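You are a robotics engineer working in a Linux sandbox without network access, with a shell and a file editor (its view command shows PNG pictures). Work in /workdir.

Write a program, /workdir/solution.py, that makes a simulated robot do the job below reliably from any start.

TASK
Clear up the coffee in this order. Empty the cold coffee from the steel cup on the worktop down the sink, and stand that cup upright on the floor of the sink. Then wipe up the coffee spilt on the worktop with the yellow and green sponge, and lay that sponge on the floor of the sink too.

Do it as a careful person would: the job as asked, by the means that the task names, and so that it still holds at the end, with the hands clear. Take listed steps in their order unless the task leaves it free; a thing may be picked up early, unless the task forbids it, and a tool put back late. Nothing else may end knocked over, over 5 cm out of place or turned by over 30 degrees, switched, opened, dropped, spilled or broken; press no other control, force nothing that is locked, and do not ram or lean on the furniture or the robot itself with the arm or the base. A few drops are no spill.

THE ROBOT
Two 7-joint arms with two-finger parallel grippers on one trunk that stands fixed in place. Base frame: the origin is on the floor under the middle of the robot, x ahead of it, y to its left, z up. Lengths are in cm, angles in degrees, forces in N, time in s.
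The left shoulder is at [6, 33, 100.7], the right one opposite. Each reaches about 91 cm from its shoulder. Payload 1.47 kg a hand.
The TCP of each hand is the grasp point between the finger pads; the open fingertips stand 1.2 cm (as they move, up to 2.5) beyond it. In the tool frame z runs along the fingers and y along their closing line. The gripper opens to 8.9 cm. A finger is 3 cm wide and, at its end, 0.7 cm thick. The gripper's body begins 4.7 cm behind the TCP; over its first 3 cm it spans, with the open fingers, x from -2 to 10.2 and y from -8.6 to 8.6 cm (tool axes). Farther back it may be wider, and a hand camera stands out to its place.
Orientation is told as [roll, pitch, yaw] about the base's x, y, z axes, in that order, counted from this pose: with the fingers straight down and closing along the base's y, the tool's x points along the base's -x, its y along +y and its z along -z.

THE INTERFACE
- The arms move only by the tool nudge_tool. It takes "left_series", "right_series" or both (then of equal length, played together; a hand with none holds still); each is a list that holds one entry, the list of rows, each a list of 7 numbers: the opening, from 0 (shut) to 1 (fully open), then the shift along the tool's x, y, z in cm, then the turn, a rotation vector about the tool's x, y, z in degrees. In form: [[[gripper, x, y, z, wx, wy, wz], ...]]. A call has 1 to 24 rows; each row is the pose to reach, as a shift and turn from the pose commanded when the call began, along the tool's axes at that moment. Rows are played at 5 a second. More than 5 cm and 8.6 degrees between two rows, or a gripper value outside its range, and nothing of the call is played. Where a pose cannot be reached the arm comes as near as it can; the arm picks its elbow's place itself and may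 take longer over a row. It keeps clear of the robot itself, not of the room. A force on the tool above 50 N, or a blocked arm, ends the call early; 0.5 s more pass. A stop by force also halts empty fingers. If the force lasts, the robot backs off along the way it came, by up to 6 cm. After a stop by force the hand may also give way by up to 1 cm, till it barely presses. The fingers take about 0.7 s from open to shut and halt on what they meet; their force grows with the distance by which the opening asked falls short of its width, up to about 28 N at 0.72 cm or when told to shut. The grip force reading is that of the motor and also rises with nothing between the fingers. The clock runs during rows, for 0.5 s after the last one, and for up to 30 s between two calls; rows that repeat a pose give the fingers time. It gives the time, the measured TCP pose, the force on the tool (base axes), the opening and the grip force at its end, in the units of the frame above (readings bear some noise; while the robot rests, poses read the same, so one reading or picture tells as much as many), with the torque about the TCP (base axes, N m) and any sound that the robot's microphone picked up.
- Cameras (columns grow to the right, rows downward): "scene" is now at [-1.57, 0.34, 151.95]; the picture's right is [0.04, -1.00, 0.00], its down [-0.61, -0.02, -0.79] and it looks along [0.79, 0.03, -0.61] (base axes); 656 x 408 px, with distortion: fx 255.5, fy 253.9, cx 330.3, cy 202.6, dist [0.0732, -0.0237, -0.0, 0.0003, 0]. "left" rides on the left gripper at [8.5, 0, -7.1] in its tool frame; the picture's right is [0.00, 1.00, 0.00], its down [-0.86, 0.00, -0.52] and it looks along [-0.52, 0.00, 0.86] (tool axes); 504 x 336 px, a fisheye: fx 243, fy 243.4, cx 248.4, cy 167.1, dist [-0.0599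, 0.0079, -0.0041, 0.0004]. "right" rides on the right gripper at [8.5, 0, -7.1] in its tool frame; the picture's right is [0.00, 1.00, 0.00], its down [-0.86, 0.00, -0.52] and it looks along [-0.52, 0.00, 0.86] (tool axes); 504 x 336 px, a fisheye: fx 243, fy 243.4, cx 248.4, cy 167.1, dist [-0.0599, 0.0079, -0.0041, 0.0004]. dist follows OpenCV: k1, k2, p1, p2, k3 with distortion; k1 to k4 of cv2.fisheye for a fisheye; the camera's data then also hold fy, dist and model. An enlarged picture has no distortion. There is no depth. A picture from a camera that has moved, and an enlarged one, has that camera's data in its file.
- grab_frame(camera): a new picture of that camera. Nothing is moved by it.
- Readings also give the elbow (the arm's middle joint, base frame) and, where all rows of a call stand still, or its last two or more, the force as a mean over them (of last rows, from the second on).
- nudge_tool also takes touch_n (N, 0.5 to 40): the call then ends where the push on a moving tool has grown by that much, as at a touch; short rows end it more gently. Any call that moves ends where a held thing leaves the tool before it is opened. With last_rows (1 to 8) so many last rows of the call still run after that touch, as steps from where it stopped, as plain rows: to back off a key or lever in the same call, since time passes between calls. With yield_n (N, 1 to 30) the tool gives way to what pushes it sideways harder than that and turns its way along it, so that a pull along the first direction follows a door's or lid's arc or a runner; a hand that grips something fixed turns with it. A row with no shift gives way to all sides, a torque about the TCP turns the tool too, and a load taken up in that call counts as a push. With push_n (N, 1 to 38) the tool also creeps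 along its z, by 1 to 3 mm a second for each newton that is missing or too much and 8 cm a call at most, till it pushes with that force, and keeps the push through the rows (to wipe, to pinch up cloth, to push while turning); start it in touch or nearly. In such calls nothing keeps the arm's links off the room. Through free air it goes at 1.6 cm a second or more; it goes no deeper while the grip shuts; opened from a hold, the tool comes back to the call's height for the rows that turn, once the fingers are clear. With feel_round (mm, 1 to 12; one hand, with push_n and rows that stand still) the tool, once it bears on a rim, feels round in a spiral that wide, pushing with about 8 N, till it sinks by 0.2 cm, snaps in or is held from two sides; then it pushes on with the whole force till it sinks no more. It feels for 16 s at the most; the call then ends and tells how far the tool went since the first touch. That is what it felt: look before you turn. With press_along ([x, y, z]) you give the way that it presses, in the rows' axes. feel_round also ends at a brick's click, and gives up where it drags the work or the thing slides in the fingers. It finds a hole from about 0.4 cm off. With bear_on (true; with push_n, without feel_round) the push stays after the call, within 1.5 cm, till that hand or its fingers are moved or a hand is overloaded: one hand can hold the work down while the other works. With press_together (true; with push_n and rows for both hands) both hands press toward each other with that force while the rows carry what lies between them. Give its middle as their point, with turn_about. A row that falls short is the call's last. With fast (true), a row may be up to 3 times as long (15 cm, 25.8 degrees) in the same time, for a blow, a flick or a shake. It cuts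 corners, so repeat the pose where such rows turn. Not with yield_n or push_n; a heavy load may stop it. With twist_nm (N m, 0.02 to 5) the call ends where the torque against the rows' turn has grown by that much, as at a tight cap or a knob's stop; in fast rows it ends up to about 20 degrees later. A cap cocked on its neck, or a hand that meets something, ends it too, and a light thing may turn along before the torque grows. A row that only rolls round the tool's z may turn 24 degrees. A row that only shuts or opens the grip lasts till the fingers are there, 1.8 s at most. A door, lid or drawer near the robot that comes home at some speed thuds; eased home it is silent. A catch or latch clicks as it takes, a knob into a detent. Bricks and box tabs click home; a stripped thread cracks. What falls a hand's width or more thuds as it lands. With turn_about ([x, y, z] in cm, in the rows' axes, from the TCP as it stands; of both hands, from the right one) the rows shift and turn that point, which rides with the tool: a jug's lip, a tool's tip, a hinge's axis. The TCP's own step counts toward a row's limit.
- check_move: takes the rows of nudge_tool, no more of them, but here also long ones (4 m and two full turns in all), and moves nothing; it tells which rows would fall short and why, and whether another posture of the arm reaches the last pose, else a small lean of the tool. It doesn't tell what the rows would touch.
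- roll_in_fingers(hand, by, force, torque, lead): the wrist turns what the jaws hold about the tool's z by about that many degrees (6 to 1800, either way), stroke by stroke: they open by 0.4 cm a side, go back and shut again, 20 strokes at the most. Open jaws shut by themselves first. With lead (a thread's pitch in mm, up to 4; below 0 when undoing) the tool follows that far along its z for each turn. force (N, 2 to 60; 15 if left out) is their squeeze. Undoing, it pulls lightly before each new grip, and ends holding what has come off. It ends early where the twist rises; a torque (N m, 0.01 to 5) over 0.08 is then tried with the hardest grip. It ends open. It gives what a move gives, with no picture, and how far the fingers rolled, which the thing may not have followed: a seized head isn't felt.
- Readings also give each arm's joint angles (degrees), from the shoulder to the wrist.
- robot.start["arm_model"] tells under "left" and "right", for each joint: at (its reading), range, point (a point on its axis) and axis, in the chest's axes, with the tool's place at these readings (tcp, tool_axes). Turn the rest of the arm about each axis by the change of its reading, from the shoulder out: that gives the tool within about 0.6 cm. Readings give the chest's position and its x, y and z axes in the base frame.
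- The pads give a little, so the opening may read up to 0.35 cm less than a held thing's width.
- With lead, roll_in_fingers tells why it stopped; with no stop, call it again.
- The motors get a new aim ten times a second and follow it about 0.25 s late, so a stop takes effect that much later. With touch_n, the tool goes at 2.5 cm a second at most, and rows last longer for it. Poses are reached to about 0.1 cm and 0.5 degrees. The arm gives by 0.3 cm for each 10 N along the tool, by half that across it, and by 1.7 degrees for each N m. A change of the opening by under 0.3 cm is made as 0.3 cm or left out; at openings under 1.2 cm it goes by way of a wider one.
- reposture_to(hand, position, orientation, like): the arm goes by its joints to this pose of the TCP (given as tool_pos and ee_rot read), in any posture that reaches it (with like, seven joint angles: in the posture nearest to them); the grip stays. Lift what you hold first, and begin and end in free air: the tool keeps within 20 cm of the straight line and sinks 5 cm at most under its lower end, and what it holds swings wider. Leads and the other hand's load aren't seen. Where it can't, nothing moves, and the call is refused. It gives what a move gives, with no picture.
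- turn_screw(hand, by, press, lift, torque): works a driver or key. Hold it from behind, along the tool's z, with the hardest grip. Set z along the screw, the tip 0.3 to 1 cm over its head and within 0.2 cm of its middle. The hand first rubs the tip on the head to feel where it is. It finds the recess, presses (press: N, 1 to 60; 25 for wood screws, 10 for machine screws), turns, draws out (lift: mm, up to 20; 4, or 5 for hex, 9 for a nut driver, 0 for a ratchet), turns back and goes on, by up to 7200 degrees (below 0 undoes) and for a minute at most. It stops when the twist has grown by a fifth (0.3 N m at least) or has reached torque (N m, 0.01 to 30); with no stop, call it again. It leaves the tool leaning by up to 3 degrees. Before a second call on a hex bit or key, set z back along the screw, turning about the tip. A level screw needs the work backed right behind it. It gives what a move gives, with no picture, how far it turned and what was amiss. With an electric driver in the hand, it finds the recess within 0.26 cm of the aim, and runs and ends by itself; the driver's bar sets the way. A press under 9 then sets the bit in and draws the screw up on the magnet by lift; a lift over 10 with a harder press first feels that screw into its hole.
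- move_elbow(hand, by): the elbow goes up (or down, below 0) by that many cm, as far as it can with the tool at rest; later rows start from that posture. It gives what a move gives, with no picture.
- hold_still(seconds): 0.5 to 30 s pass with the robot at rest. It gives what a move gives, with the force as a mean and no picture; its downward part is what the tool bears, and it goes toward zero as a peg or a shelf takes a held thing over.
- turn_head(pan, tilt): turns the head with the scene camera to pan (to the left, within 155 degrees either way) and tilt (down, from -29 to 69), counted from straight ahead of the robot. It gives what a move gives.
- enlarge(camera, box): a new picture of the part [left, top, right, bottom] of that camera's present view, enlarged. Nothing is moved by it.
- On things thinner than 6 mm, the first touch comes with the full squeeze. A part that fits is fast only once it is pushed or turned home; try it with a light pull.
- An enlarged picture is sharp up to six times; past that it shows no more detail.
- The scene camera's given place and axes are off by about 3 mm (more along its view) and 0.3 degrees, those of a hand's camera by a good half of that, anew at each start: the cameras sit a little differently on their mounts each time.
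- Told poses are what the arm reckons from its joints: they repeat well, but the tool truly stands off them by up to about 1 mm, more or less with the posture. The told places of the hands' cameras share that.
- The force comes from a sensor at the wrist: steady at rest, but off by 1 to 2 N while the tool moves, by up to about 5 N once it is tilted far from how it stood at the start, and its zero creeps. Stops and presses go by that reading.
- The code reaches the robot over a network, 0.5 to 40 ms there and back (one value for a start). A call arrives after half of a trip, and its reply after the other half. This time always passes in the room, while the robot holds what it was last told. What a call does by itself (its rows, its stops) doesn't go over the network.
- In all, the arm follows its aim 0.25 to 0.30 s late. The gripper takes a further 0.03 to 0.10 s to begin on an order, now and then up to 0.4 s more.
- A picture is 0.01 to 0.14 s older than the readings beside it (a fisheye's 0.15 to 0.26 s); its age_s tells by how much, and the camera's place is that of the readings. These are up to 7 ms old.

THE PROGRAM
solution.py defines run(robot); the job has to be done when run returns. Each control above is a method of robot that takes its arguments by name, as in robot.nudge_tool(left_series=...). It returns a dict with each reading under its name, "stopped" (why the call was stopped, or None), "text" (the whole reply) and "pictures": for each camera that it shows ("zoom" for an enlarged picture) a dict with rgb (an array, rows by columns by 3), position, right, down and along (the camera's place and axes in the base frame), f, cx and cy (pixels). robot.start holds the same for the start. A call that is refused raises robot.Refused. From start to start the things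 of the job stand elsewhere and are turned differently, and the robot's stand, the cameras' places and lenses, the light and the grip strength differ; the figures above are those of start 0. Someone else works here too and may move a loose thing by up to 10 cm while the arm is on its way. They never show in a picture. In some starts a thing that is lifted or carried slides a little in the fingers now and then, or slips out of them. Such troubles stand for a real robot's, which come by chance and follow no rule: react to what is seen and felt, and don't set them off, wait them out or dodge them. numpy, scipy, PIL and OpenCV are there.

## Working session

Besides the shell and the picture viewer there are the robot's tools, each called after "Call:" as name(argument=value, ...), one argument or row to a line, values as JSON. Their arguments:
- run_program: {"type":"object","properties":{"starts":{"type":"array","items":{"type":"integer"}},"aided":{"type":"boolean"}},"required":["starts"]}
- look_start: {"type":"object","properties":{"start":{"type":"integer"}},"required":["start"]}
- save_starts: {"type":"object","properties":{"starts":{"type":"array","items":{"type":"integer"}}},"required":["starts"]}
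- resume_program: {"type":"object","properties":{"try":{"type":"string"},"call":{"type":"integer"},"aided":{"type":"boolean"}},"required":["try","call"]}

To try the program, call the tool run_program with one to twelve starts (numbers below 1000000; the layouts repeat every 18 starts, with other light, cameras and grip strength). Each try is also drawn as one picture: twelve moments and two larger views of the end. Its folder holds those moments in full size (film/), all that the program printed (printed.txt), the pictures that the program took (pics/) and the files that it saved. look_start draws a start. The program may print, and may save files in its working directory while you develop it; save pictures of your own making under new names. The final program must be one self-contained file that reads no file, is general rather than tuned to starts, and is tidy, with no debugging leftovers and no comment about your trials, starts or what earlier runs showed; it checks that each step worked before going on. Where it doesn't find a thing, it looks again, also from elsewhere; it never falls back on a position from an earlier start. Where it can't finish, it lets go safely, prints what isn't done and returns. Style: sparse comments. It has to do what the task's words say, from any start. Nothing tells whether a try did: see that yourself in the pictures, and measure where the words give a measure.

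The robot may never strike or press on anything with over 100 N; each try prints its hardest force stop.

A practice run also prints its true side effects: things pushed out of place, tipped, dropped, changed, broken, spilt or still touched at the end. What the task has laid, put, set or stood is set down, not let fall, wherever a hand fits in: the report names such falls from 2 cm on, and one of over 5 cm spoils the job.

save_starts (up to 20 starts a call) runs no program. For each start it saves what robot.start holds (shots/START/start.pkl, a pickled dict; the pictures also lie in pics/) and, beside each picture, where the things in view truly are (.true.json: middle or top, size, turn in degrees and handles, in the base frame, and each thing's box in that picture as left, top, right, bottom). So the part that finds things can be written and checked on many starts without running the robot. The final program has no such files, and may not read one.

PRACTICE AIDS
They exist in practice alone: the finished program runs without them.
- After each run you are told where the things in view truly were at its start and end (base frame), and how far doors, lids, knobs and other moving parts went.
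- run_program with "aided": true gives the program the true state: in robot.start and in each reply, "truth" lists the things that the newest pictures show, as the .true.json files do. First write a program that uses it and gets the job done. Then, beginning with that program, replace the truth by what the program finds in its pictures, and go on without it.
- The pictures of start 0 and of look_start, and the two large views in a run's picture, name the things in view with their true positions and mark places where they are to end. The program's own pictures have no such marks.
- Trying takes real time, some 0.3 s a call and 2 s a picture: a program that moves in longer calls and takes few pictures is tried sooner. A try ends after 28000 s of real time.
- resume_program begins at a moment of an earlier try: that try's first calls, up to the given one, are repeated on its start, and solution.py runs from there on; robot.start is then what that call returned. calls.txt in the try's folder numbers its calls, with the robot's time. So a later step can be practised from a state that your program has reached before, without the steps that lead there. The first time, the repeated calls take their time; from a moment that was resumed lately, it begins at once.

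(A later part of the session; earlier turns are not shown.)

```bash
cd /workdir; python3 -c "
import cv2, numpy as np
ims=[]
for i in [0,2,6,12]:
  for c in ['left','right']:
    im=cv2.imread(f'shots/{i}/pics/000_{c}.png'); im=cv2.resize(im,None,fx=1.5,fy=1.5,interpolation=cv2.INTER_CUBIC); cv2.putText(im,f'{i} {c}',(10,30),0,1,(0,0,255),2); ims.append(im)
cv2.imwrite(f'v/hands.png',np.vstack([np.hstack(ims[i*2:i*2+2]) for i in range(4)]))
import pickle
for i in range(18):
    s=pickle.load(open(f'shots/{i}/start.pkl','rb'))
    print(i, s['right_joint angles'], s['right_ee_rot'], s['left_joint angles'], s['left_ee_rot'], [(c,p['f'],p['rgb'].shape[:2]) for c,p in s['pictures'].items()])
"
```

```text
0 [76.0, -31.9, -29.2, 96.6, -16.1, 110.8, -135.7] [0.2, -0.3, 0.3] [59.3, -16.0, -19.7, 96.4, -5.3, 98.7, -140.5] [0.0, 0.1, 0.0] [('scene', 255.5, (408, 656)), ('right', 243.0, (336, 504)), ('left', 243.0, (336, 504))]
1 [65.5, -30.2, -25.1, 110.3, -12.4, 97.4, -138.0] [0.0, 0.1, -0.1] [67.6, -18.2, -26.0, 96.3, -8.0, 100.2, -138.7] [0.0, 0.1, 0.0] [('scene', 314.2, (408, 656)), ('right', 243.0, (336, 504)), ('left', 243.0, (336, 504))]
2 [65.8, -26.3, -24.9, 104.5, -11.0, 99.5, -138.6] [0.0, 0.0, 0.0] [55.8, -16.3, -17.8, 90.9, -5.2, 104.7, -142.7] [0.1, 0.1, -0.1] [('scene', 288.5, (408, 656)), ('right', 243.0, (336, 504)), ('left', 243.0, (336, 504))]
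3 [67.3, -37.7, -25.3, 111.8, -15.6, 102.6, -136.8] [0.1, 0.0, 0.0] [41.6, -10.8, -4.8, 89.6, -0.9, 101.2, -143.2] [0.0, 0.0, 0.0] [('scene', 308.5, (408, 656)), ('right', 243.0, (336, 504)), ('left', 243.0, (336, 504))]
4 [68.0, -22.0, -26.3, 91.7, -10.0, 108.1, -139.8] [0.0, 0.1, 0.1] [45.0, -20.7, -10.7, 99.5, -3.8, 100.8, -145.7] [0.0, 0.0, 0.0] [('scene', 251.5, (408, 656)), ('right', 243.0, (336, 504)), ('left', 243.0, (336, 504))]
5 [-32.5, -10.5, -13.3, 90.5, -2.4, 99.7, 134.0] [0.0, 0.0, 0.0] [39.2, -13.6, 3.9, 81.6, 1.0, 112.0, -136.7] [0.0, 0.0, 0.0] [('scene', 315.5, (408, 656)), ('right', 243.0, (336, 504)), ('left', 243.0, (336, 504))]
6 [66.6, -28.3, -25.2, 102.3, -12.0, 103.3, -138.7] [0.0, 0.0, 0.0] [73.9, -21.9, -30.0, 89.8, -11.4, 109.0, -138.2] [0.0, 0.0, -0.1] [('scene', 337.6, (408, 656)), ('right', 243.0, (336, 504)), ('left', 243.0, (336, 504))]
7 [-37.0, -12.7, -13.2, 97.9, -2.9, 94.4, 129.9] [0.0, 0.0, 0.0] [41.5, -10.7, -4.4, 90.4, -0.8, 100.3, -142.9] [0.0, 0.0, 0.0] [('scene', 282.5, (408, 656)), ('right', 243.0, (336, 504)), ('left', 243.0, (336, 504))]
8 [-50.6, -25.1, -2.5, 94.6, -1.1, 110.5, 126.7] [0.0, 0.0, 0.0] [27.5, 16.4, 11.3, 49.6, -3.5, 114.3, -143.0] [0.0, 0.0, 0.0] [('scene', 270.3, (408, 656)), ('right', 243.0, (336, 504)), ('left', 243.0, (336, 504))]
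9 [67.4, -35.4, -25.9, 112.3, -14.9, 99.8, -136.8] [0.0, 0.0, 0.0] [48.1, -13.3, -10.1, 96.9, -2.3, 96.2, -142.0] [0.0, 0.0, 0.0] [('scene', 277.4, (408, 656)), ('right', 243.0, (336, 504)), ('left', 243.0, (336, 504))]
10 [67.3, -35.6, -25.5, 110.3, -14.8, 102.2, -137.1] [0.0, 0.0, 0.0] [33.7, -11.4, 1.6, 89.5, 0.3, 101.8, -144.9] [0.0, -0.1, -0.1] [('scene', 270.8, (408, 656)), ('right', 243.0, (336, 504)), ('left', 243.0, (336, 504))]
11 [69.3, -34.6, -26.3, 106.6, -15.0, 104.5, -136.7] [0.0, 0.0, -0.1] [37.2, -12.9, 6.8, 84.8, 1.7, 108.0, -135.7] [0.0, 0.1, 0.0] [('scene', 267.0, (408, 656)), ('right', 243.0, (336, 504)), ('left', 243.0, (336, 504))]
12 [68.2, -39.3, -26.4, 115.5, -16.5, 100.3, -135.6] [0.0, 0.1, -0.2] [50.4, -11.9, -13.8, 82.4, -3.1, 109.2, -144.1] [0.1, 0.0, 0.0] [('scene', 311.6, (408, 656)), ('right', 243.0, (336, 504)), ('left', 243.0, (336, 504))]
13 [65.8, -26.8, -25.1, 107.6, -11.1, 96.8, -138.2] [0.1, -0.1, 0.0] [66.6, -18.7, -25.3, 95.1, -8.2, 101.9, -139.3] [0.1, -0.1, -0.1] [('scene', 273.8, (408, 656)), ('right', 243.0, (336, 504)), ('left', 243.0, (336, 504))]
14 [65.8, -25.4, -24.8, 96.9, -10.8, 106.1, -139.8] [0.0, 0.0, -0.1] [42.0, -10.9, 4.3, 84.0, 0.8, 106.9, -133.5] [0.0, 0.0, 0.1] [('scene', 252.9, (408, 656)), ('right', 243.0, (336, 504)), ('left', 243.0, (336, 504))]
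15 [68.3, -24.5, -26.2, 91.0, -11.3, 110.8, -139.9] [0.0, 0.0, 0.0] [57.1, -22.6, -19.0, 107.2, -7.2, 94.1, -140.9] [-0.1, -0.1, 0.2] [('scene', 265.8, (408, 656)), ('right', 243.0, (336, 504)), ('left', 243.0, (336, 504))]
16 [68.1, -26.0, -26.2, 99.1, -11.5, 104.3, -138.6] [0.0, 0.0, 0.0] [55.0, -13.5, -17.0, 87.2, -4.0, 105.6, -142.7] [0.0, 0.0, 0.0] [('scene', 253.2, (408, 656)), ('right', 243.0, (336, 504)), ('left', 243.0, (336, 504))]
17 [-32.7, -9.6, -10.4, 88.2, -1.8, 101.2, 136.7] [0.0, 0.0, 0.0] [53.4, -17.1, -15.2, 100.8, -4.5, 95.8, -141.5] [0.1, 0.0, 0.1] [('scene', 318.3, (408, 656)), ('right', 243.0, (336, 504)), ('left', 243.0, (336, 504))]
```

View /workdir/v/hands.png

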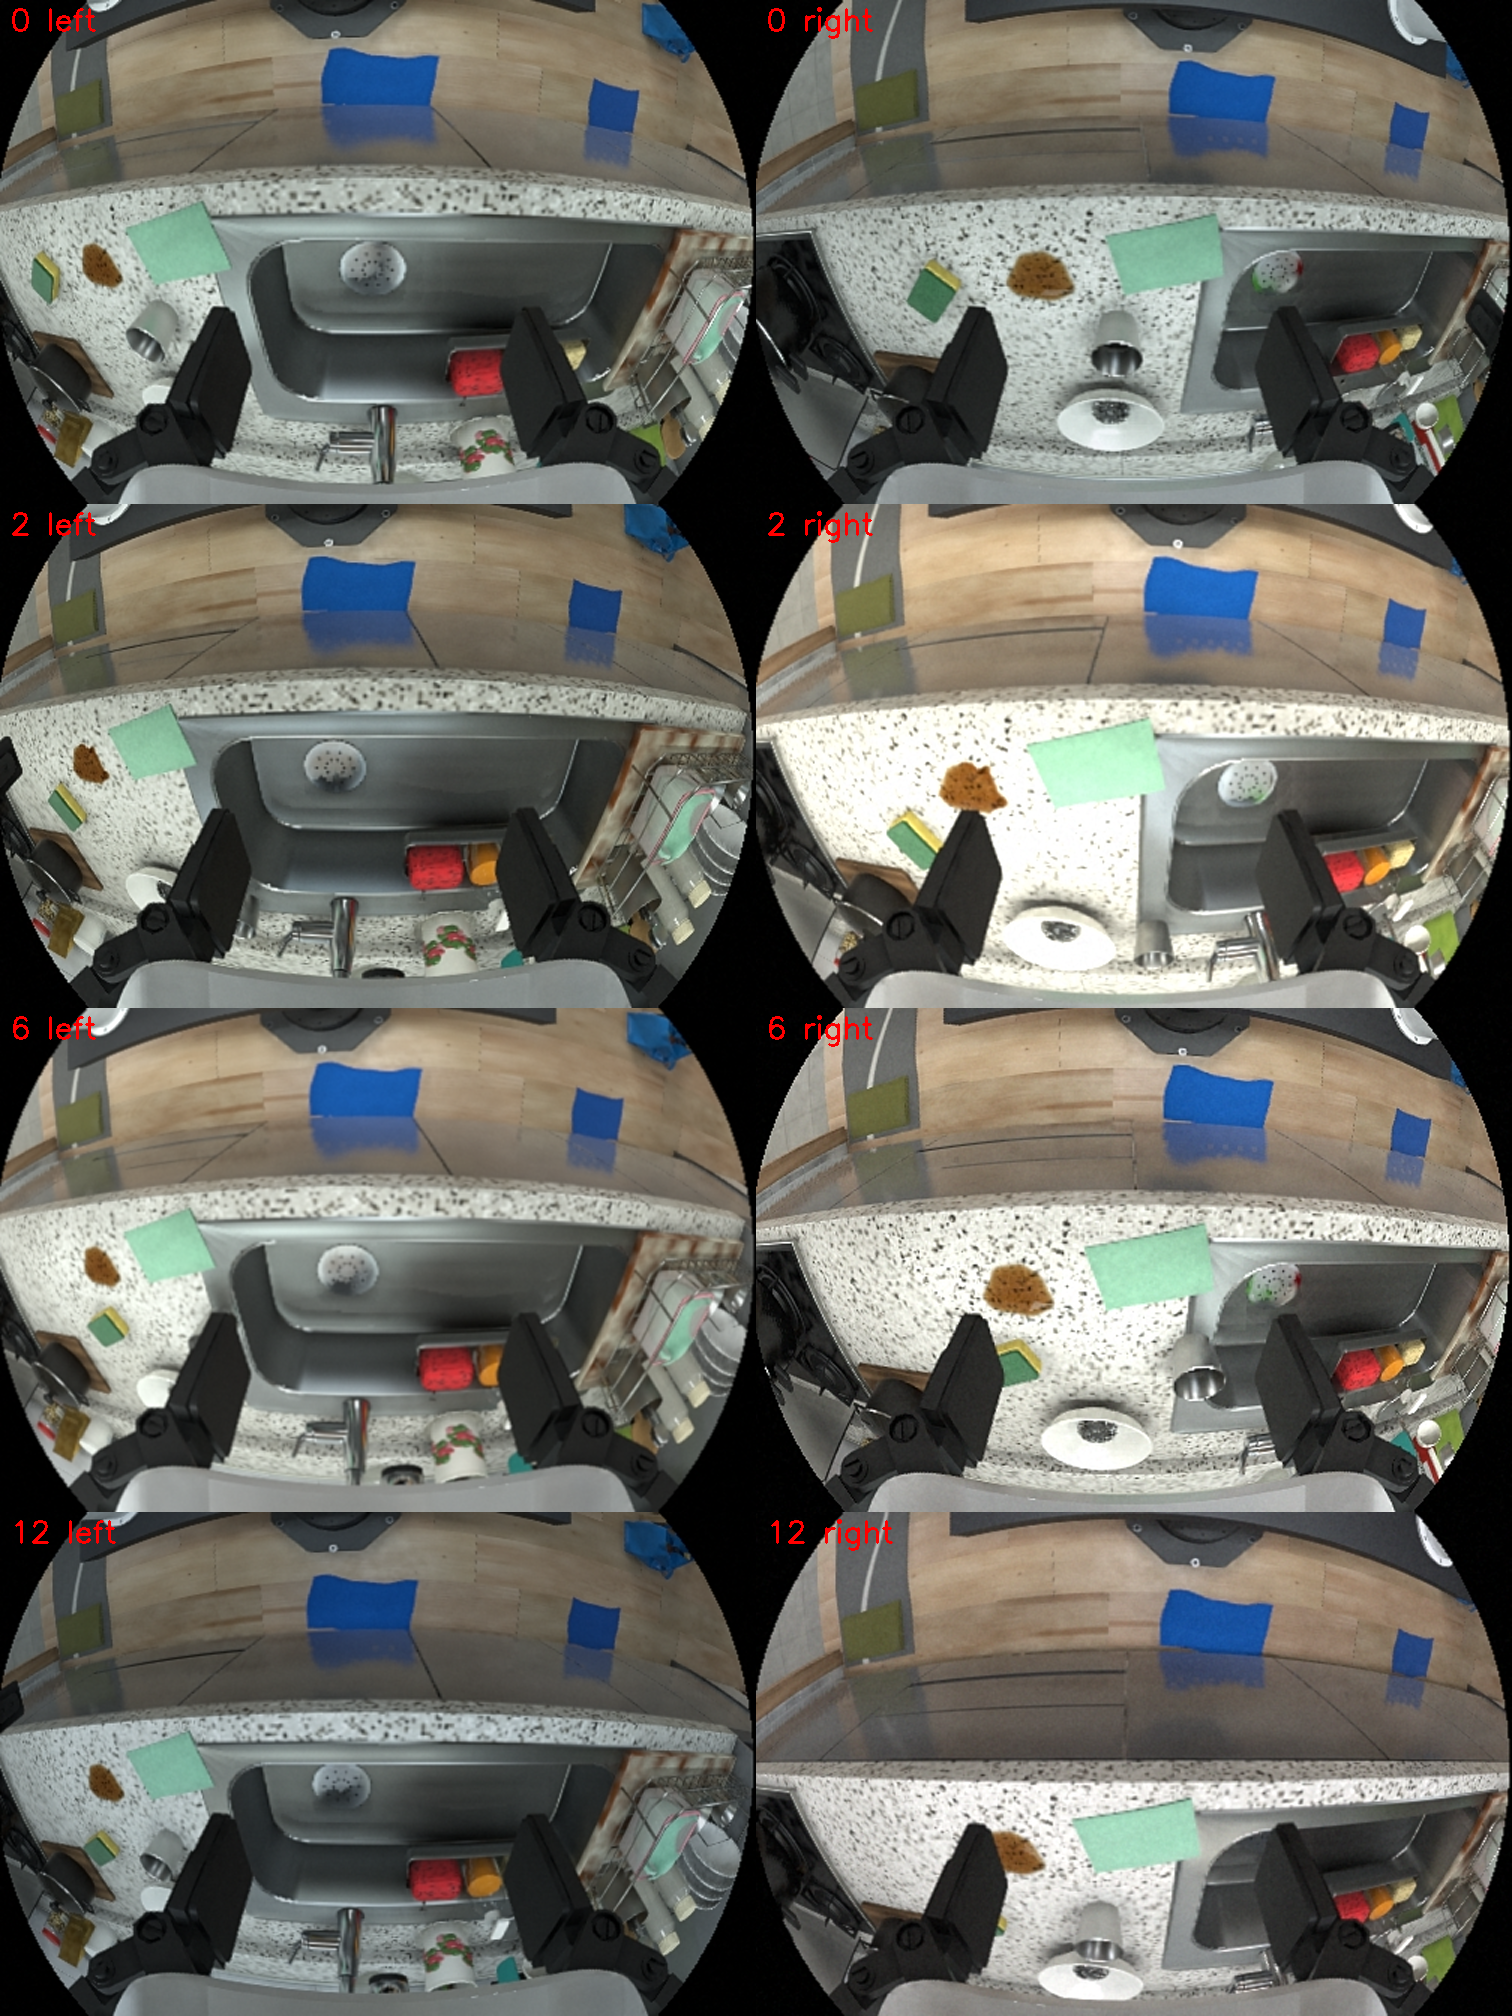

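```bash
mkdir -p /workdir/dev && cd /workdir/dev && cat > base.py <<'EOF'
import numpy as np, cv2
from scipy.spatial.transform import Rotation as Rot
DOWN = np.diag([-1.0, 1.0, -1.0])
def rot_of(rpy): return Rot.from_euler('xyz', rpy, degrees=True).as_matrix() @ DOWN
def rpy_of(R): return Rot.from_matrix(R @ DOWN).as_euler('xyz', degrees=True)
def turn(axis, deg):
    axis = np.asarray(axis, float)
    return Rot.from_rotvec(axis / np.linalg.norm(axis) * np.radians(deg)).as_matrix()
def aim(heading, lean, roll=0.0):
    return turn([0, 0, 1], heading) @ turn([0, 1, 0], -lean) @ DOWN @ turn([0, 0, 1], roll)

class Cam:
    def __init__(s, p):
        s.rgb = np.asarray(p['rgb']) if 'rgb' in p else None
        s.pos = np.array(p['position'], float)
        s.R = np.array([p['right'], p['down'], p['along']], float)
        s.fx = p['f']; s.fy = p.get('fy', p['f']); s.cx = p['cx']; s.cy = p['cy']
        s.model = p.get('model'); s.dist = np.array(p.get('dist', np.zeros(5)), float)
    def project(s, P):
        q = (np.asarray(P, float) - s.pos) @ s.R.T
        x, y, z = q[..., 0], q[..., 1], q[..., 2]
        d = s.dist
        if s.model == 'fisheye':
            r = np.hypot(x, y) + 1e-9; t = np.arctan2(r, z); t2 = t * t
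            k = t * (1 + t2 * (d[0] + t2 * (d[1] + t2 * (d[2] + t2 * d[3])))) / r
            u, v = x * k, y * k
        else:
            z = np.maximum(z, 1e-3); u, v = x / z, y / z
            r2 = np.minimum(u * u + v * v, 3.0); k = 1 + r2 * (d[0] + r2 * (d[1] + r2 * d[4]))
            u, v = u * k + 2 * d[2] * u * v + d[3] * (r2 + 2 * u * u), v * k + d[2] * (r2 + 2 * v * v) + 2 * d[3] * u * v
        return np.stack([u * s.fx + s.cx, v * s.fy + s.cy], -1)
    def ray(s, uv):
        uv = np.asarray(uv, float); K = np.array([[s.fx, 0, s.cx], [0, s.fy, s.cy], [0, 0, 1]])
        f = cv2.fisheye.undistortPoints if s.model == 'fisheye' else cv2.undistortPoints
        n = f(uv.reshape(-1, 1, 2), K, s.dist).reshape(-1, 2)
        d = np.c_[n, np.ones(len(n))] @ s.R
        return (d / np.linalg.norm(d, axis=1, keepdims=True)).reshape(uv.shape[:-1] + (3,))
    def at_z(s, uv, z):
        d = s.ray(uv); return s.pos + d * ((z - s.pos[2]) / d[..., 2:3])
    def plan(s, z, x0, x1, y0, y1, res):
        X, Y = np.meshgrid(np.arange(x1, x0, -res), np.arange(y1, y0, -res), indexing='ij')
        uv = s.project(np.stack([X, Y, np.full_like(X, z)], -1)).astype(np.float32)
        return cv2.remap(s.rgb, uv[..., 0], uv[..., 1], cv2.INTER_CUBIC)

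class Kin:
    def __init__(s, start, hand):
        m = start['arm_model'][hand]
        c = np.array(start['chest position']); 
        s.at = np.array(m['at']); s.lim = np.array(m['range'])
        s.pt = np.array(m['point']) + c; s.ax = np.array(m['axis']); s.ax /= np.linalg.norm(s.ax, axis=1, keepdims=True)
        s.tcp = np.array(m['tcp']) + c; s.R0 = np.array(m['tool_axes']).T
    def fk(s, q):
        R = np.eye(3); t = np.zeros(3); P = []; A = []
        Rs = Rot.from_rotvec(s.ax * np.radians(q - s.at)[:, None]).as_matrix()
        for i in range(7):
            P.append(R @ s.pt[i] + t); A.append(R @ s.ax[i])
            t = t + R @ (s.pt[i] - Rs[i] @ s.pt[i]); R = R @ Rs[i]
        return R @ s.tcp + t, R @ s.R0, np.array(P), np.array(A)
    def ik(s, p, R, q, it=60):
        q = np.array(q, float)
        for _ in range(it):
            p1, R1, P, A = s.fk(q)
            e = np.r_[p - p1, 20 * Rot.from_matrix(R @ R1.T).as_rotvec()]
            if np.linalg.norm(e) < 0.02: break
            J = np.vstack([np.cross(A, p1 - P).T, 20 * A.T])
            free = np.ones(7)
            for _ in range(2):
                Jf = J * free
                dq = np.degrees(Jf.T @ np.linalg.solve(Jf @ Jf.T + 1.0 * np.eye(6), e))
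                dq *= min(1, 15 / (np.abs(dq).max() + 1e-9))
                bad = (q + dq < s.lim[:, 0] + 2) | (q + dq > s.lim[:, 1] - 2)
                if not bad.any(): break
                free = free * ~bad
            q = np.clip(q + dq, s.lim[:, 0] + 2, s.lim[:, 1] - 2)
        return q, np.linalg.norm(e)

class Arm:
    def __init__(s, robot, hand):
        s.robot, s.hand, s.r = robot, hand, robot.start
        s.grip = 1.0
    @property
    def p(s): return np.array(s.r[s.hand + '_tool_pos'], float)
    @property
    def R(s): return rot_of(s.r[s.hand + '_ee_rot'])
    @property
    def q(s): return np.array(s.r[s.hand + '_joint angles'], float)
    def go(s, p, R=None, step=4.0, deg=8.0, **kw):
        p = np.array(p, float); R = s.R if R is None else R
        for _ in range(6):
            d = s.R.T @ (p - s.p); w = Rot.from_matrix(s.R.T @ R).as_rotvec(degrees=True)
            n = max(1, int(np.ceil(max(np.linalg.norm(d) / step, np.linalg.norm(w) / deg))))
            rows = [[s.grip, *(d * k / n), *(w * k / n)] for k in range(1, min(n, 24) + 1)]
            s.r = s.robot.nudge_tool(**{s.hand + '_series': [[[float(v) for v in r] for r in rows]]}, **kw)
            if n <= 24 or s.r['stopped']: break
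        return s.r
EOF
cat > ex1.py <<'EOF'
import pickle, time
def run(robot):
    L, Rr = Arm(robot, 'left'), Arm(robot, 'right')
    keep = {}
    r = L.go([28, 52, 122], aim(0, 0)); print(r['text']); print(list(r.keys()), list(r['pictures'].keys()))
    r = Rr.go([28, -60, 122], aim(0, 0)); print(r['text'])
    r = robot.turn_head(pan=0, tilt=42); print(r['text']); keep['head'] = r['pictures']
    r = robot.enlarge(camera='scene', box=[100, 100, 400, 290]); print(r['text']); keep['z1'] = r['pictures']
    r = robot.enlarge(camera='scene', box=[330, 100, 630, 290]); keep['z2'] = r['pictures']
    for i, (p, h, l) in enumerate([([52, -45, 118], 0, 0), ([60, -22, 118], 0, 0), ([60, -22, 104], 0, 10), ([50, -22, 104], 0, 45), ([56, -5, 112], 20, 15), ([60, 12, 104], 40, 20), ([58, 26, 104], 50, 35)]):
        r = Rr.go(p, aim(h, l)); print(i, r['stopped'], Rr.p, Rr.q, list(r['pictures'].keys()))
        keep[f'r{i}'] = r['pictures']
    Rr.go([45, -20, 118], aim(0, 0))
    for i, (p, h, l) in enumerate([([58, 40, 112], 0, 0), ([60, 25, 104], 0, 0), ([60, 16, 90], 0, 0)]):
        r = L.go(p, aim(h, l)); print(i, r['stopped'], L.p, L.q)
        keep[f'l{i}'] = r['pictures']
    L.go([60, 16, 104])
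    pickle.dump(keep, open('keep.pkl', 'wb'))
EOF
cat base.py ex1.py > ../solution.py
```

```text
(no output)
```

Call:
run_program(
  starts=[0],
  aided=true,
)

```text
start 0: the program ran to its end; ended at 30 s after 17 calls; force stops 0; side effects: spare sponge was laid on the spill, not wiped over it; picture: runs/002_start0/film.png
truly, at the start (base frame, cm): steel cup middle [63.5, -22.1, 91.8], turned 107.0 degrees; kitchen sink middle [66.5, 28.5, 78.5], turned -90.0 degrees; kitchen sink top [62.0, 28.5, 70.2], turned -90.0 degrees; sponge middle [57.0, -51.6, 89.6]; green rag middle [51.0, -15.1, 88.1], its own corners [[44.5, -9.1, 88.1], [47.8, -23.4, 88.1], [57.5, -21.1, 88.1], [54.1, -6.9, 88.1]], 100% lying open; tap spout middle [77.3, 16.8, 113.6], turned to 0.0 degrees (shut -35.0, open 70.0)
truly, at the end (base frame, cm): steel cup middle [63.5, -22.1, 91.8], turned 107.0 degrees; kitchen sink middle [66.5, 28.5, 78.5], turned -90.0 degrees; kitchen sink top [62.0, 28.5, 70.2], turned -90.0 degrees; sponge middle [57.0, -51.6, 89.6]; tap spout middle [77.3, 16.8, 113.6], turned to 0.0 degrees (shut -35.0, open 70.0); dish soap pump middle [76.0, 39.5, 99.8], slid to -0.0 (shut 0.0, open 1.2); red crochet scrubber middle [77.5, 30.0, 85.8]; tap lever middle [86.5, 4.0, 96.0], turned to 0.0 degrees (shut 0.0, open 55.0); green rag middle [51.0, -15.1, 88.1], its own corners [[44.5, -9.1, 88.1], [47.8, -23.4, 88.1], [57.5, -21.1, 88.1], [54.1, -6.9, 88.1]], 100% lying open; dish soap dispenser middle [77.5, 39.5, 89.3], turned -90.0 degrees; long spoon middle [92.0, 34.0, 99.3], turned -90.0 degrees; floral utensil pot middle [95.0, 34.0, 95.9], turned -90.0 degrees; loofah sponge middle [77.5, 48.5, 84.1]; utensil saucer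 middle [95.0, 34.0, 88.7], turned -90.0 degrees; teal spatula middle [92.1, 45.5, 114.5], turned 160.0 degrees
truly, parts that move: tap spout turns from -35 (shut) to 70 (open) degrees: 0 at the start, 0 to 0 on the way, 0 at the end; tap lever turns from 0 (shut) to 55 (open) degrees: 0 at the start, 0 to 0 on the way, 0 at the end; dish soap pump slides from 0 (shut) to 12 (open) mm: -0 at the start, -0 to -0 on the way, -0 at the end
, 'right_joint angles', 'right_elbow', "left joints allow a turn about the tool's z of", 'chest position', 'chest axes', 'head pan, tilt', 'truth', 'pictures'] []
clock: 5.3
left_tool_pos: [27.95, 51.99, 121.94]
left_ee_rot: [0.0, 0.0, 0.0]
left_force: [0.1, -0.4, -0.1]
left_ft_torque: [0.06, 0.0, 0.0]
left_opening: 8.88
left_grip_force: 0.0
left_joint angles: [67.4, -61.3, -33.1, 94.4, -41.7, 134.1, -161.9]
left_elbow: [-0.39, 55.89, 118.6]
right_tool_pos: [27.99, -60.05, 122.02]
right_ee_rot: [0.3, -0.1, 0.3]
right_force: [0.5, 0.2, 0.4]
right_ft_torque: [0.0, 0.06, 0.03]
right_opening: 8.88
right_grip_force: 0.0
right_joint angles: [76.1, -66.2, -33.0, 83.7, -56.9, 143.7, -170.1]
right_elbow: [2.8, -58.01, 116.61]
right joints allow a turn about the tool's z of: [360.0, -10.0]
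chest position: [0.01, 0.01, 100.68]
chest axes: [[1.0, 0.0001, 0.0], [-0.0001, 1.0, -0.0001], [0.0, 0.0001, 1.0]]
head pan, tilt: [2.3, 37.9]
clock: 6.4
left_tool_pos: [27.94, 51.98, 121.96]
left_ee_rot: [0.0, 0.0, 0.0]
left_force: [0.4, 0.1, 0.2]
left_ft_torque: [0.0, 0.05, 0.0]
left_opening: 8.88
left_grip_force: 0.0
left_joint angles: [67.4, -61.3, -33.1, 94.4, -41.7, 134.1, -161.9]
left_elbow: [-0.39, 55.89, 118.6]
right_tool_pos: [28.03, -60.02, 122.0]
right_ee_rot: [-0.1, 0.2, 0.2]
right_force: [0.1, 0.3, 0.4]
right_ft_torque: [-0.02, 0.02, 0.01]
right_opening: 8.88
right_grip_force: 0.0
right_joint angles: [76.1, -66.0, -33.0, 84.0, -57.1, 143.7, -170.0]
right_elbow: [2.79, -57.9, 116.58]
chest position: [0.01, -0.0, 100.68]
chest axes: [[1.0, 0.0, 0.0], [0.0, 1.0, 0.0], [0.0, 0.0, 1.0]]
head pan, tilt: [0.0, 42.0]
2.18 times; it has an f, cx and cy of its own
0 None [ 52.07 -45.05 117.9 ] [ 112.   -53.8  -61.1   71.2  -58.7  124.4 -157.1] []
1 None [ 60.   -22.16 117.98] [ 158.7  -47.5  -83.8   44.1  -60.6  122.5 -145.8] []
2 None [ 59.99 -21.92 104.07] [ 129.2  -61.4  -72.7   94.7  -67.2   96.8 -129.9] []
3 None [ 50.08 -21.94 104.  ] [  96.9  -70.3  -54.1  144.9  -92.5   77.2 -106.3] []
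4 None [ 55.91  -5.03 111.89] [ 149.9  -51.7  -74.1   83.5  -62.5   95.8 -137.3] []
5 None [ 59.4    9.88 104.91] [ 175.6  -59.6  -88.9   68.9  -70.9   84.6 -150.6] []
6 None [ 59.39  10.09 105.01] [ 175.5  -58.5  -90.4   69.1  -69.3   83.1 -150.6] []
0 None [ 58.    40.1  112.03] [ 117.5  -47.6  -79.2   74.1  -50.2  108.8 -157.5]
1 None [ 60.03  24.98 103.96] [ 131.   -50.2  -85.9   84.5  -50.5   96.9 -140.5]
2 None [60.03 15.9  90.06] [ 140.5  -58.7  -95.9   95.5  -59.3   81.9 -127.8]
```

View /workdir/runs/002_start0/film.png

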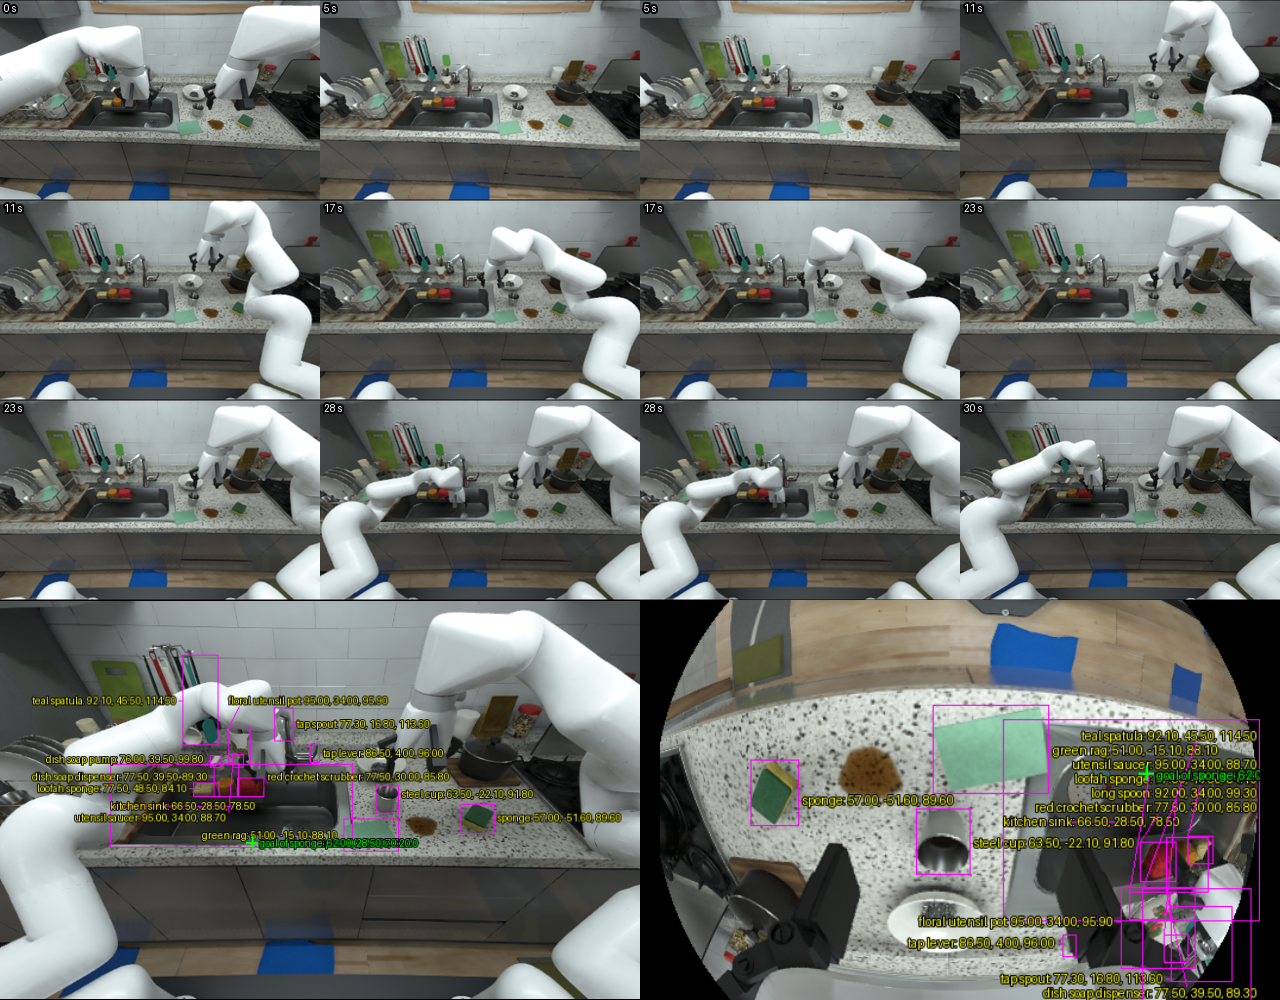

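```bash
cd /workdir; ls -R runs/002_start0; cat runs/002_start0/calls.txt | cut -c1-200; head -c 1500 runs/002_start0/printed.txt
```

```text
runs/002_start0:
calls.txt
film
film.png
keep.pkl
pics
printed.txt
solution.py

runs/002_start0/film:
00_0s.png
01_5s.png
02_5s.png
03_11s.png
04_11s.png
05_17s.png
06_17s.png
07_23s.png
08_23s.png
09_28s.png
10_28s.png
11_30s.png

runs/002_start0/pics:
000_left.json
000_left.png
000_right.json
000_right.png
000_scene.json
000_scene.png
005_zoom.json
005_zoom.png
006_zoom.json
006_zoom.png
1 2.8 s nudge_tool
2 5.3 s nudge_tool
3 6.4 s turn_head
4 6.4 s enlarge
5 6.4 s enlarge
6 8.6 s nudge_tool
7 11.3 s nudge_tool
8 12.8 s nudge_tool
9 15.1 s nudge_tool
10 17.4 s nudge_tool
11 18.9 s nudge_tool
12 20.5 s nudge_tool
13 22.8 s nudge_tool
14 25.1 s nudge_tool
15 26.7 s nudge_tool
16 28.2 s nudge_tool
17 29.6 s nudge_tool
clock: 2.8
left_tool_pos: [27.98, 52.04, 121.92]
left_ee_rot: [-0.3, 0.0, -0.1]
left_force: [0.2, -0.6, -0.1]
left_ft_torque: [0.08, 0.01, 0.0]
left_opening: 8.88
left_grip_force: 0.1
left_joint angles: [67.4, -61.4, -33.2, 94.3, -41.7, 134.1, -161.9]
left_elbow: [-0.39, 55.89, 118.6]
right_tool_pos: [33.54, -20.47, 122.64]
right_ee_rot: [0.2, -0.3, 0.3]
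right_force: [0.2, 0.1, 0.2]
right_ft_torque: [-0.01, 0.03, 0.02]
right_opening: 8.88
right_grip_force: 0.0
right_joint angles: [76.0, -32.0, -29.2, 96.6, -16.1, 110.8, -135.7]
right_elbow: [5.68, -44.91, 128.01]
left joints allow a turn about the tool's z of: [30.0, -360.0]
chest position: [0.02, -0.01, 100.68]
chest axes: [[1.0, 0.0, -0.0001], [0.0, 1.0, 0.0001], [0.0001, -0.0001, 1.0]]
head pan, tilt: [2.3, 37.9]
['stopped', 'text', 'clock', 'left_tool_pos', 'left_ee_rot', 'left_force', 'left_ft_torque', 'left_opening', 'left_grip_force', 'left_joint angles', 'left_elbow', 'right_tool_pos', 'right_ee_rot', 'right_force', 'right_ft_torque', 'right_opening', 'right_grip_force', 'right_joint angles', 'right_elbow', "left joints allow a turn about the tool's z of", 'chest position', 'chest axes', 'head pan, tilt', 'truth', 'pictures'] []
clock: 5.3
left_tool_pos: [27.95, 51.99, 121.94]
left_ee_rot: [0.0, 0.0, 0.0]
left_force: [0.1, -0.4, -0.1]
left_ft_torque: [0.06, 0.0, 0.0]
left_opening: 8.88
left_grip_force: 0.0
left_joint angles: [67.4, -61.3, -33.1, 94.4, -41.7, 134.1, -161.9]
left_elbow: [-0.39, 55.89, 118.6]
right_tool_
```

```bash
cd /workdir/dev && cat > ex2.py <<'EOF'
import pickle, time
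def run(robot):
    L, Rr = Arm(robot, 'left'), Arm(robot, 'right')
    KR, KL = Kin(robot.start, 'right'), Kin(robot.start, 'left')
    keep = {}
    def repo(arm, K, p, R):
        sh = K.pt[0]; h = np.degrees(np.arctan2(p[1] - sh[1], p[0] - sh[0]))
        sg = 1 if arm.hand == 'right' else -1
        best = None
        for j7 in (-140, -50, 50, 140):
            q, e = K.ik(np.array(p, float), R, [sg * h, 20, 0, 70, 0, 90, j7])
            c = e * 100 + np.abs(q[[2, 4]]).sum() + 0.1 * np.abs(q[6] - arm.q[6])
            if best is None or c < best[0]: best = (c, q, e)
        t = time.time()
        try:
            arm.r = robot.reposture_to(hand=arm.hand, position=[float(v) for v in p], orientation=[float(v) for v in rpy_of(R)], like=[float(v) for v in best[1]])
        except robot.Refused as ex:
            print('refused', ex)
        print(arm.hand, p, best[1].round(0), round(best[2], 2), '->', arm.p, arm.q, arm.r['clock'], arm.r['stopped'], arm.r['text'][:100].split('clock')[0], round(time.time() - t, 1))
    def shot(name, cam):
        keep[name] = robot.grab_frame(camera=cam)['pictures'][cam]
    repo(L, KL, [25, 60, 122], aim(30, 0))
    repo(Rr, KR, [28, -62, 122], aim(0, 0))
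    robot.turn_head(pan=0, tilt=42); shot('head', 'scene')
    for i, (p, h, l) in enumerate([([56, -48, 114], 20, 0), ([62, -22, 116], 30, 0), ([62, -22, 104], 30, 10), ([55, -24, 101], 30, 45), ([56, -5, 112], 50, 15), ([60, 10, 104], 60, 20), ([58, 24, 104], 70, 35)]):
        repo(Rr, KR, p, aim(h, l)); shot(f'r{i}', 'right')
        if i in (3, 6): shot(f's{i}', 'scene')
    repo(Rr, KR, [45, -20, 118], aim(40, 0))
    for i, (p, h, l) in enumerate([([58, 42, 116], -30, 0), ([62, 25, 104], -30, 0), ([62, 16, 90], -40, 0), ([62, 14, 100], -90, 0)]):
        repo(L, KL, p, aim(h, l)); shot(f'l{i}', 'left')
    pickle.dump(keep, open('keep.pkl', 'wb'))
EOF
cat base.py ex2.py > ../solution.py
```

```text
(no output)
```

Call:
run_program(
  starts=[0],
  aided=true,
)

```text
start 0: the program ran to its end; ended at 34 s after 29 calls; force stops 0; side effects: tap spout was changed; tap spout is still touched; spare sponge was laid on the spill, not wiped over it; picture: runs/003_start0/film.png
truly, at the start (base frame, cm): steel cup middle [63.5, -22.1, 91.8], turned 107.0 degrees; kitchen sink middle [66.5, 28.5, 78.5], turned -90.0 degrees; kitchen sink top [62.0, 28.5, 70.2], turned -90.0 degrees; sponge middle [57.0, -51.6, 89.6]; green rag middle [51.0, -15.1, 88.1], its own corners [[44.5, -9.1, 88.1], [47.8, -23.4, 88.1], [57.5, -21.1, 88.1], [54.1, -6.9, 88.1]], 100% lying open; tap spout middle [77.3, 16.8, 113.6], turned to 0.0 degrees (shut -35.0, open 70.0)
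truly, at the end (base frame, cm): steel cup middle [63.5, -22.1, 91.8], turned 107.0 degrees; kitchen sink middle [66.5, 28.5, 78.5], turned -90.0 degrees; kitchen sink top [62.0, 28.5, 70.2], turned -90.0 degrees; sponge middle [57.0, -51.6, 89.6]; red crochet scrubber middle [77.5, 30.0, 85.8]; tap spout middle [76.7, 14.0, 113.6], turned to 17.1 degrees (shut -35.0, open 70.0); tap lever middle [86.5, 4.0, 96.0], turned to 0.0 degrees (shut 0.0, open 55.0); dish soap dispenser middle [77.5, 39.5, 89.3], turned -90.0 degrees; green rag middle [51.0, -15.1, 88.1], its own corners [[44.5, -9.1, 88.1], [47.8, -23.4, 88.1], [57.5, -21.1, 88.1], [54.1, -6.9, 88.1]], 100% lying open; loofah sponge middle [77.5, 48.5, 84.1]; long spoon middle [92.0, 34.0, 99.3], turned -90.0 degrees; utensil saucer middle [95.0, 34.0, 88.7], turned -90.0 degrees; floral utensil pot middle [95.0, 34.0, 95.9], turned -90.0 degrees; long spoon middle [93.6, 33.7, 99.3], turned -90.0 degrees; long spoon middle [95.2, 33.4, 99.3], turned -90.0 degrees
truly, parts that move: tap spout turns from -35 (shut) to 70 (open) degrees: 0 at the start, 0 to 17.1 on the way, 17.1 at the end; tap lever turns from 0 (shut) to 55 (open) degrees: 0 at the start, 0 to 0 on the way, 0 at the end; top kitchen drawer slides from 0 (shut) to 400 (open) mm: 0 at the start, 0 to 0 on the way, 0 at the end; dish soap pump slides from 0 (shut) to 12 (open) mm: -0 at the start, -0 to -0 on the way, -0 at the end
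left [25, 60, 122] [-55. -21.  -0.  95.  -0. 106. 155.] 0.0 -> [ 25.01  59.96 122.03] [-5.430e+01 -2.080e+01 -5.000e-01  9.510e+01  1.000e-01  1.057e+02
  1.554e+02] 6.5 None  10.8
right [28, -62, 122] [-53. -15.   0.  90.   0. 105. 127.] 0.0 -> [ 27.99 -62.   121.97] [-50.8 -14.6  -1.4  89.7  -0.6 104.9 127.6] 12.4 None  12.8
right [56, -48, 114] [-16.  12.  -0.  74.   0.  94. 143.] 0.01 -> [ 56.01 -47.89 114.05] [-1.550e+01  1.150e+01 -1.200e+00  7.410e+01  1.000e-01  9.430e+01
  1.434e+02] 15.0 None  3.4
right [62, -22, 116] [ 12.  29.  -3.  46.   1. 106. 161.] 0.0 -> [ 62.02 -22.07 116.01] [ 12.3  28.7  -2.2  45.4   0.9 106.  160.6] 17.1 None  3.8
right [62, -22, 104] [ 11.  10.  -2.  95.   4.  65. 158.] 0.0 -> [ 61.98 -22.06 104.03] [ 11.8  10.4  -2.3  94.7   4.3  65.6 158.1] 19.6 None  4.4
right [55, -24, 101] [  9. -16.   1. 143.  54.  17. 113.] 0.01 -> [ 55.01 -24.   101.01] [  9.  -16.2   1.3 142.4  54.4  17.5 112.8] 21.4 None  3.3
right [56, -5, 112] [ 28.   8.  -1.  87.   6.  72. 156.] 0.0 -> [ 56.06  -5.   112.  ] [ 28.6   8.2  -1.7  86.1   6.3  72.2 155.5] 23.2 None  3.3
right [60, 10, 104] [ 37.  29.  -1.  71.  10.  61. 153.] 0.0 -> [ 60.01   9.92 104.02] [ 36.5  29.1  -0.5  71.8   9.5  60.9 152.8] 25.2 None  3.9
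right [58, 24, 104] [ 43.  39.   2.  62.  18.  47. 146.] 0.02 -> [ 58.05  23.88 104.04] [ 42.9  39.8   2.2  61.4  17.4  48.5 146. ] 26.3 None  2.3
right [45, -20, 118] [ 20.  -9.  -1.  91.  -0.  98. 159.] 0.0 -> [ 45.05 -19.87 118.02] [ 23.4  -9.   -4.3  91.3  -0.4  97.5 158.9] 28.9 None  4.7
left [58, 42, 116] [-10.  15.  -0.  66.   0.  99. 140.] 0.02 -> [ 58.08  41.87 115.99] [-9.400e+00  1.530e+01 -4.000e-01  6.550e+01  1.000e-01  9.960e+01
  1.401e+02] 30.6 None  4.0
left [62, 25, 104] [ 10.  18.  -2.  82.   1.  80. 158.] 0.01 -> [ 61.98  25.   104.01] [ 10.1  17.8  -2.4  82.2   0.6  80.1 157.6] 31.7 None  2.3
left [62, 16, 90] [ 18.  25.  -2.  94.   1.  60. 156.] 0.0 -> [61.87 15.85 90.19] [ 19.4  25.2  -2.7  94.5   1.3  60.1 155.9] 32.9 None  2.6
left [62, 14, 100] [ 16.  23.   4.  81.  -1.  76. 110.] 0.0 -> [60.81 14.97 90.76] [ 18.6  25.   -0.6  93.2   0.6  63.8 144.6] 34.1 stopped (left hand): the arm was blocked (hand on something outside); the commanded pose is now the measured one  2.4
```

```bash
cd /workdir; python3 -c "
import pickle, cv2, numpy as np
k=pickle.load(open('runs/003_start0/keep.pkl','rb'))
def g(n):
    im=cv2.resize(k[n]['rgb'][:,:,::-1],(756,504),interpolation=cv2.INTER_CUBIC); cv2.putText(im,n,(10,30),0,1,(0,0,255),2); return im
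cv2.imwrite('v/a.png',np.vstack([np.hstack([g(a),g(b)]) for a,b in [('r0','r1'),('r2','r3'),('r4','r5')]]))
cv2.imwrite('v/b.png',np.vstack([np.hstack([g(a),g(b)]) for a,b in [('r6','s6'),('l0','l1'),('l2','head')]]))
"
```

```text
(no output)
```

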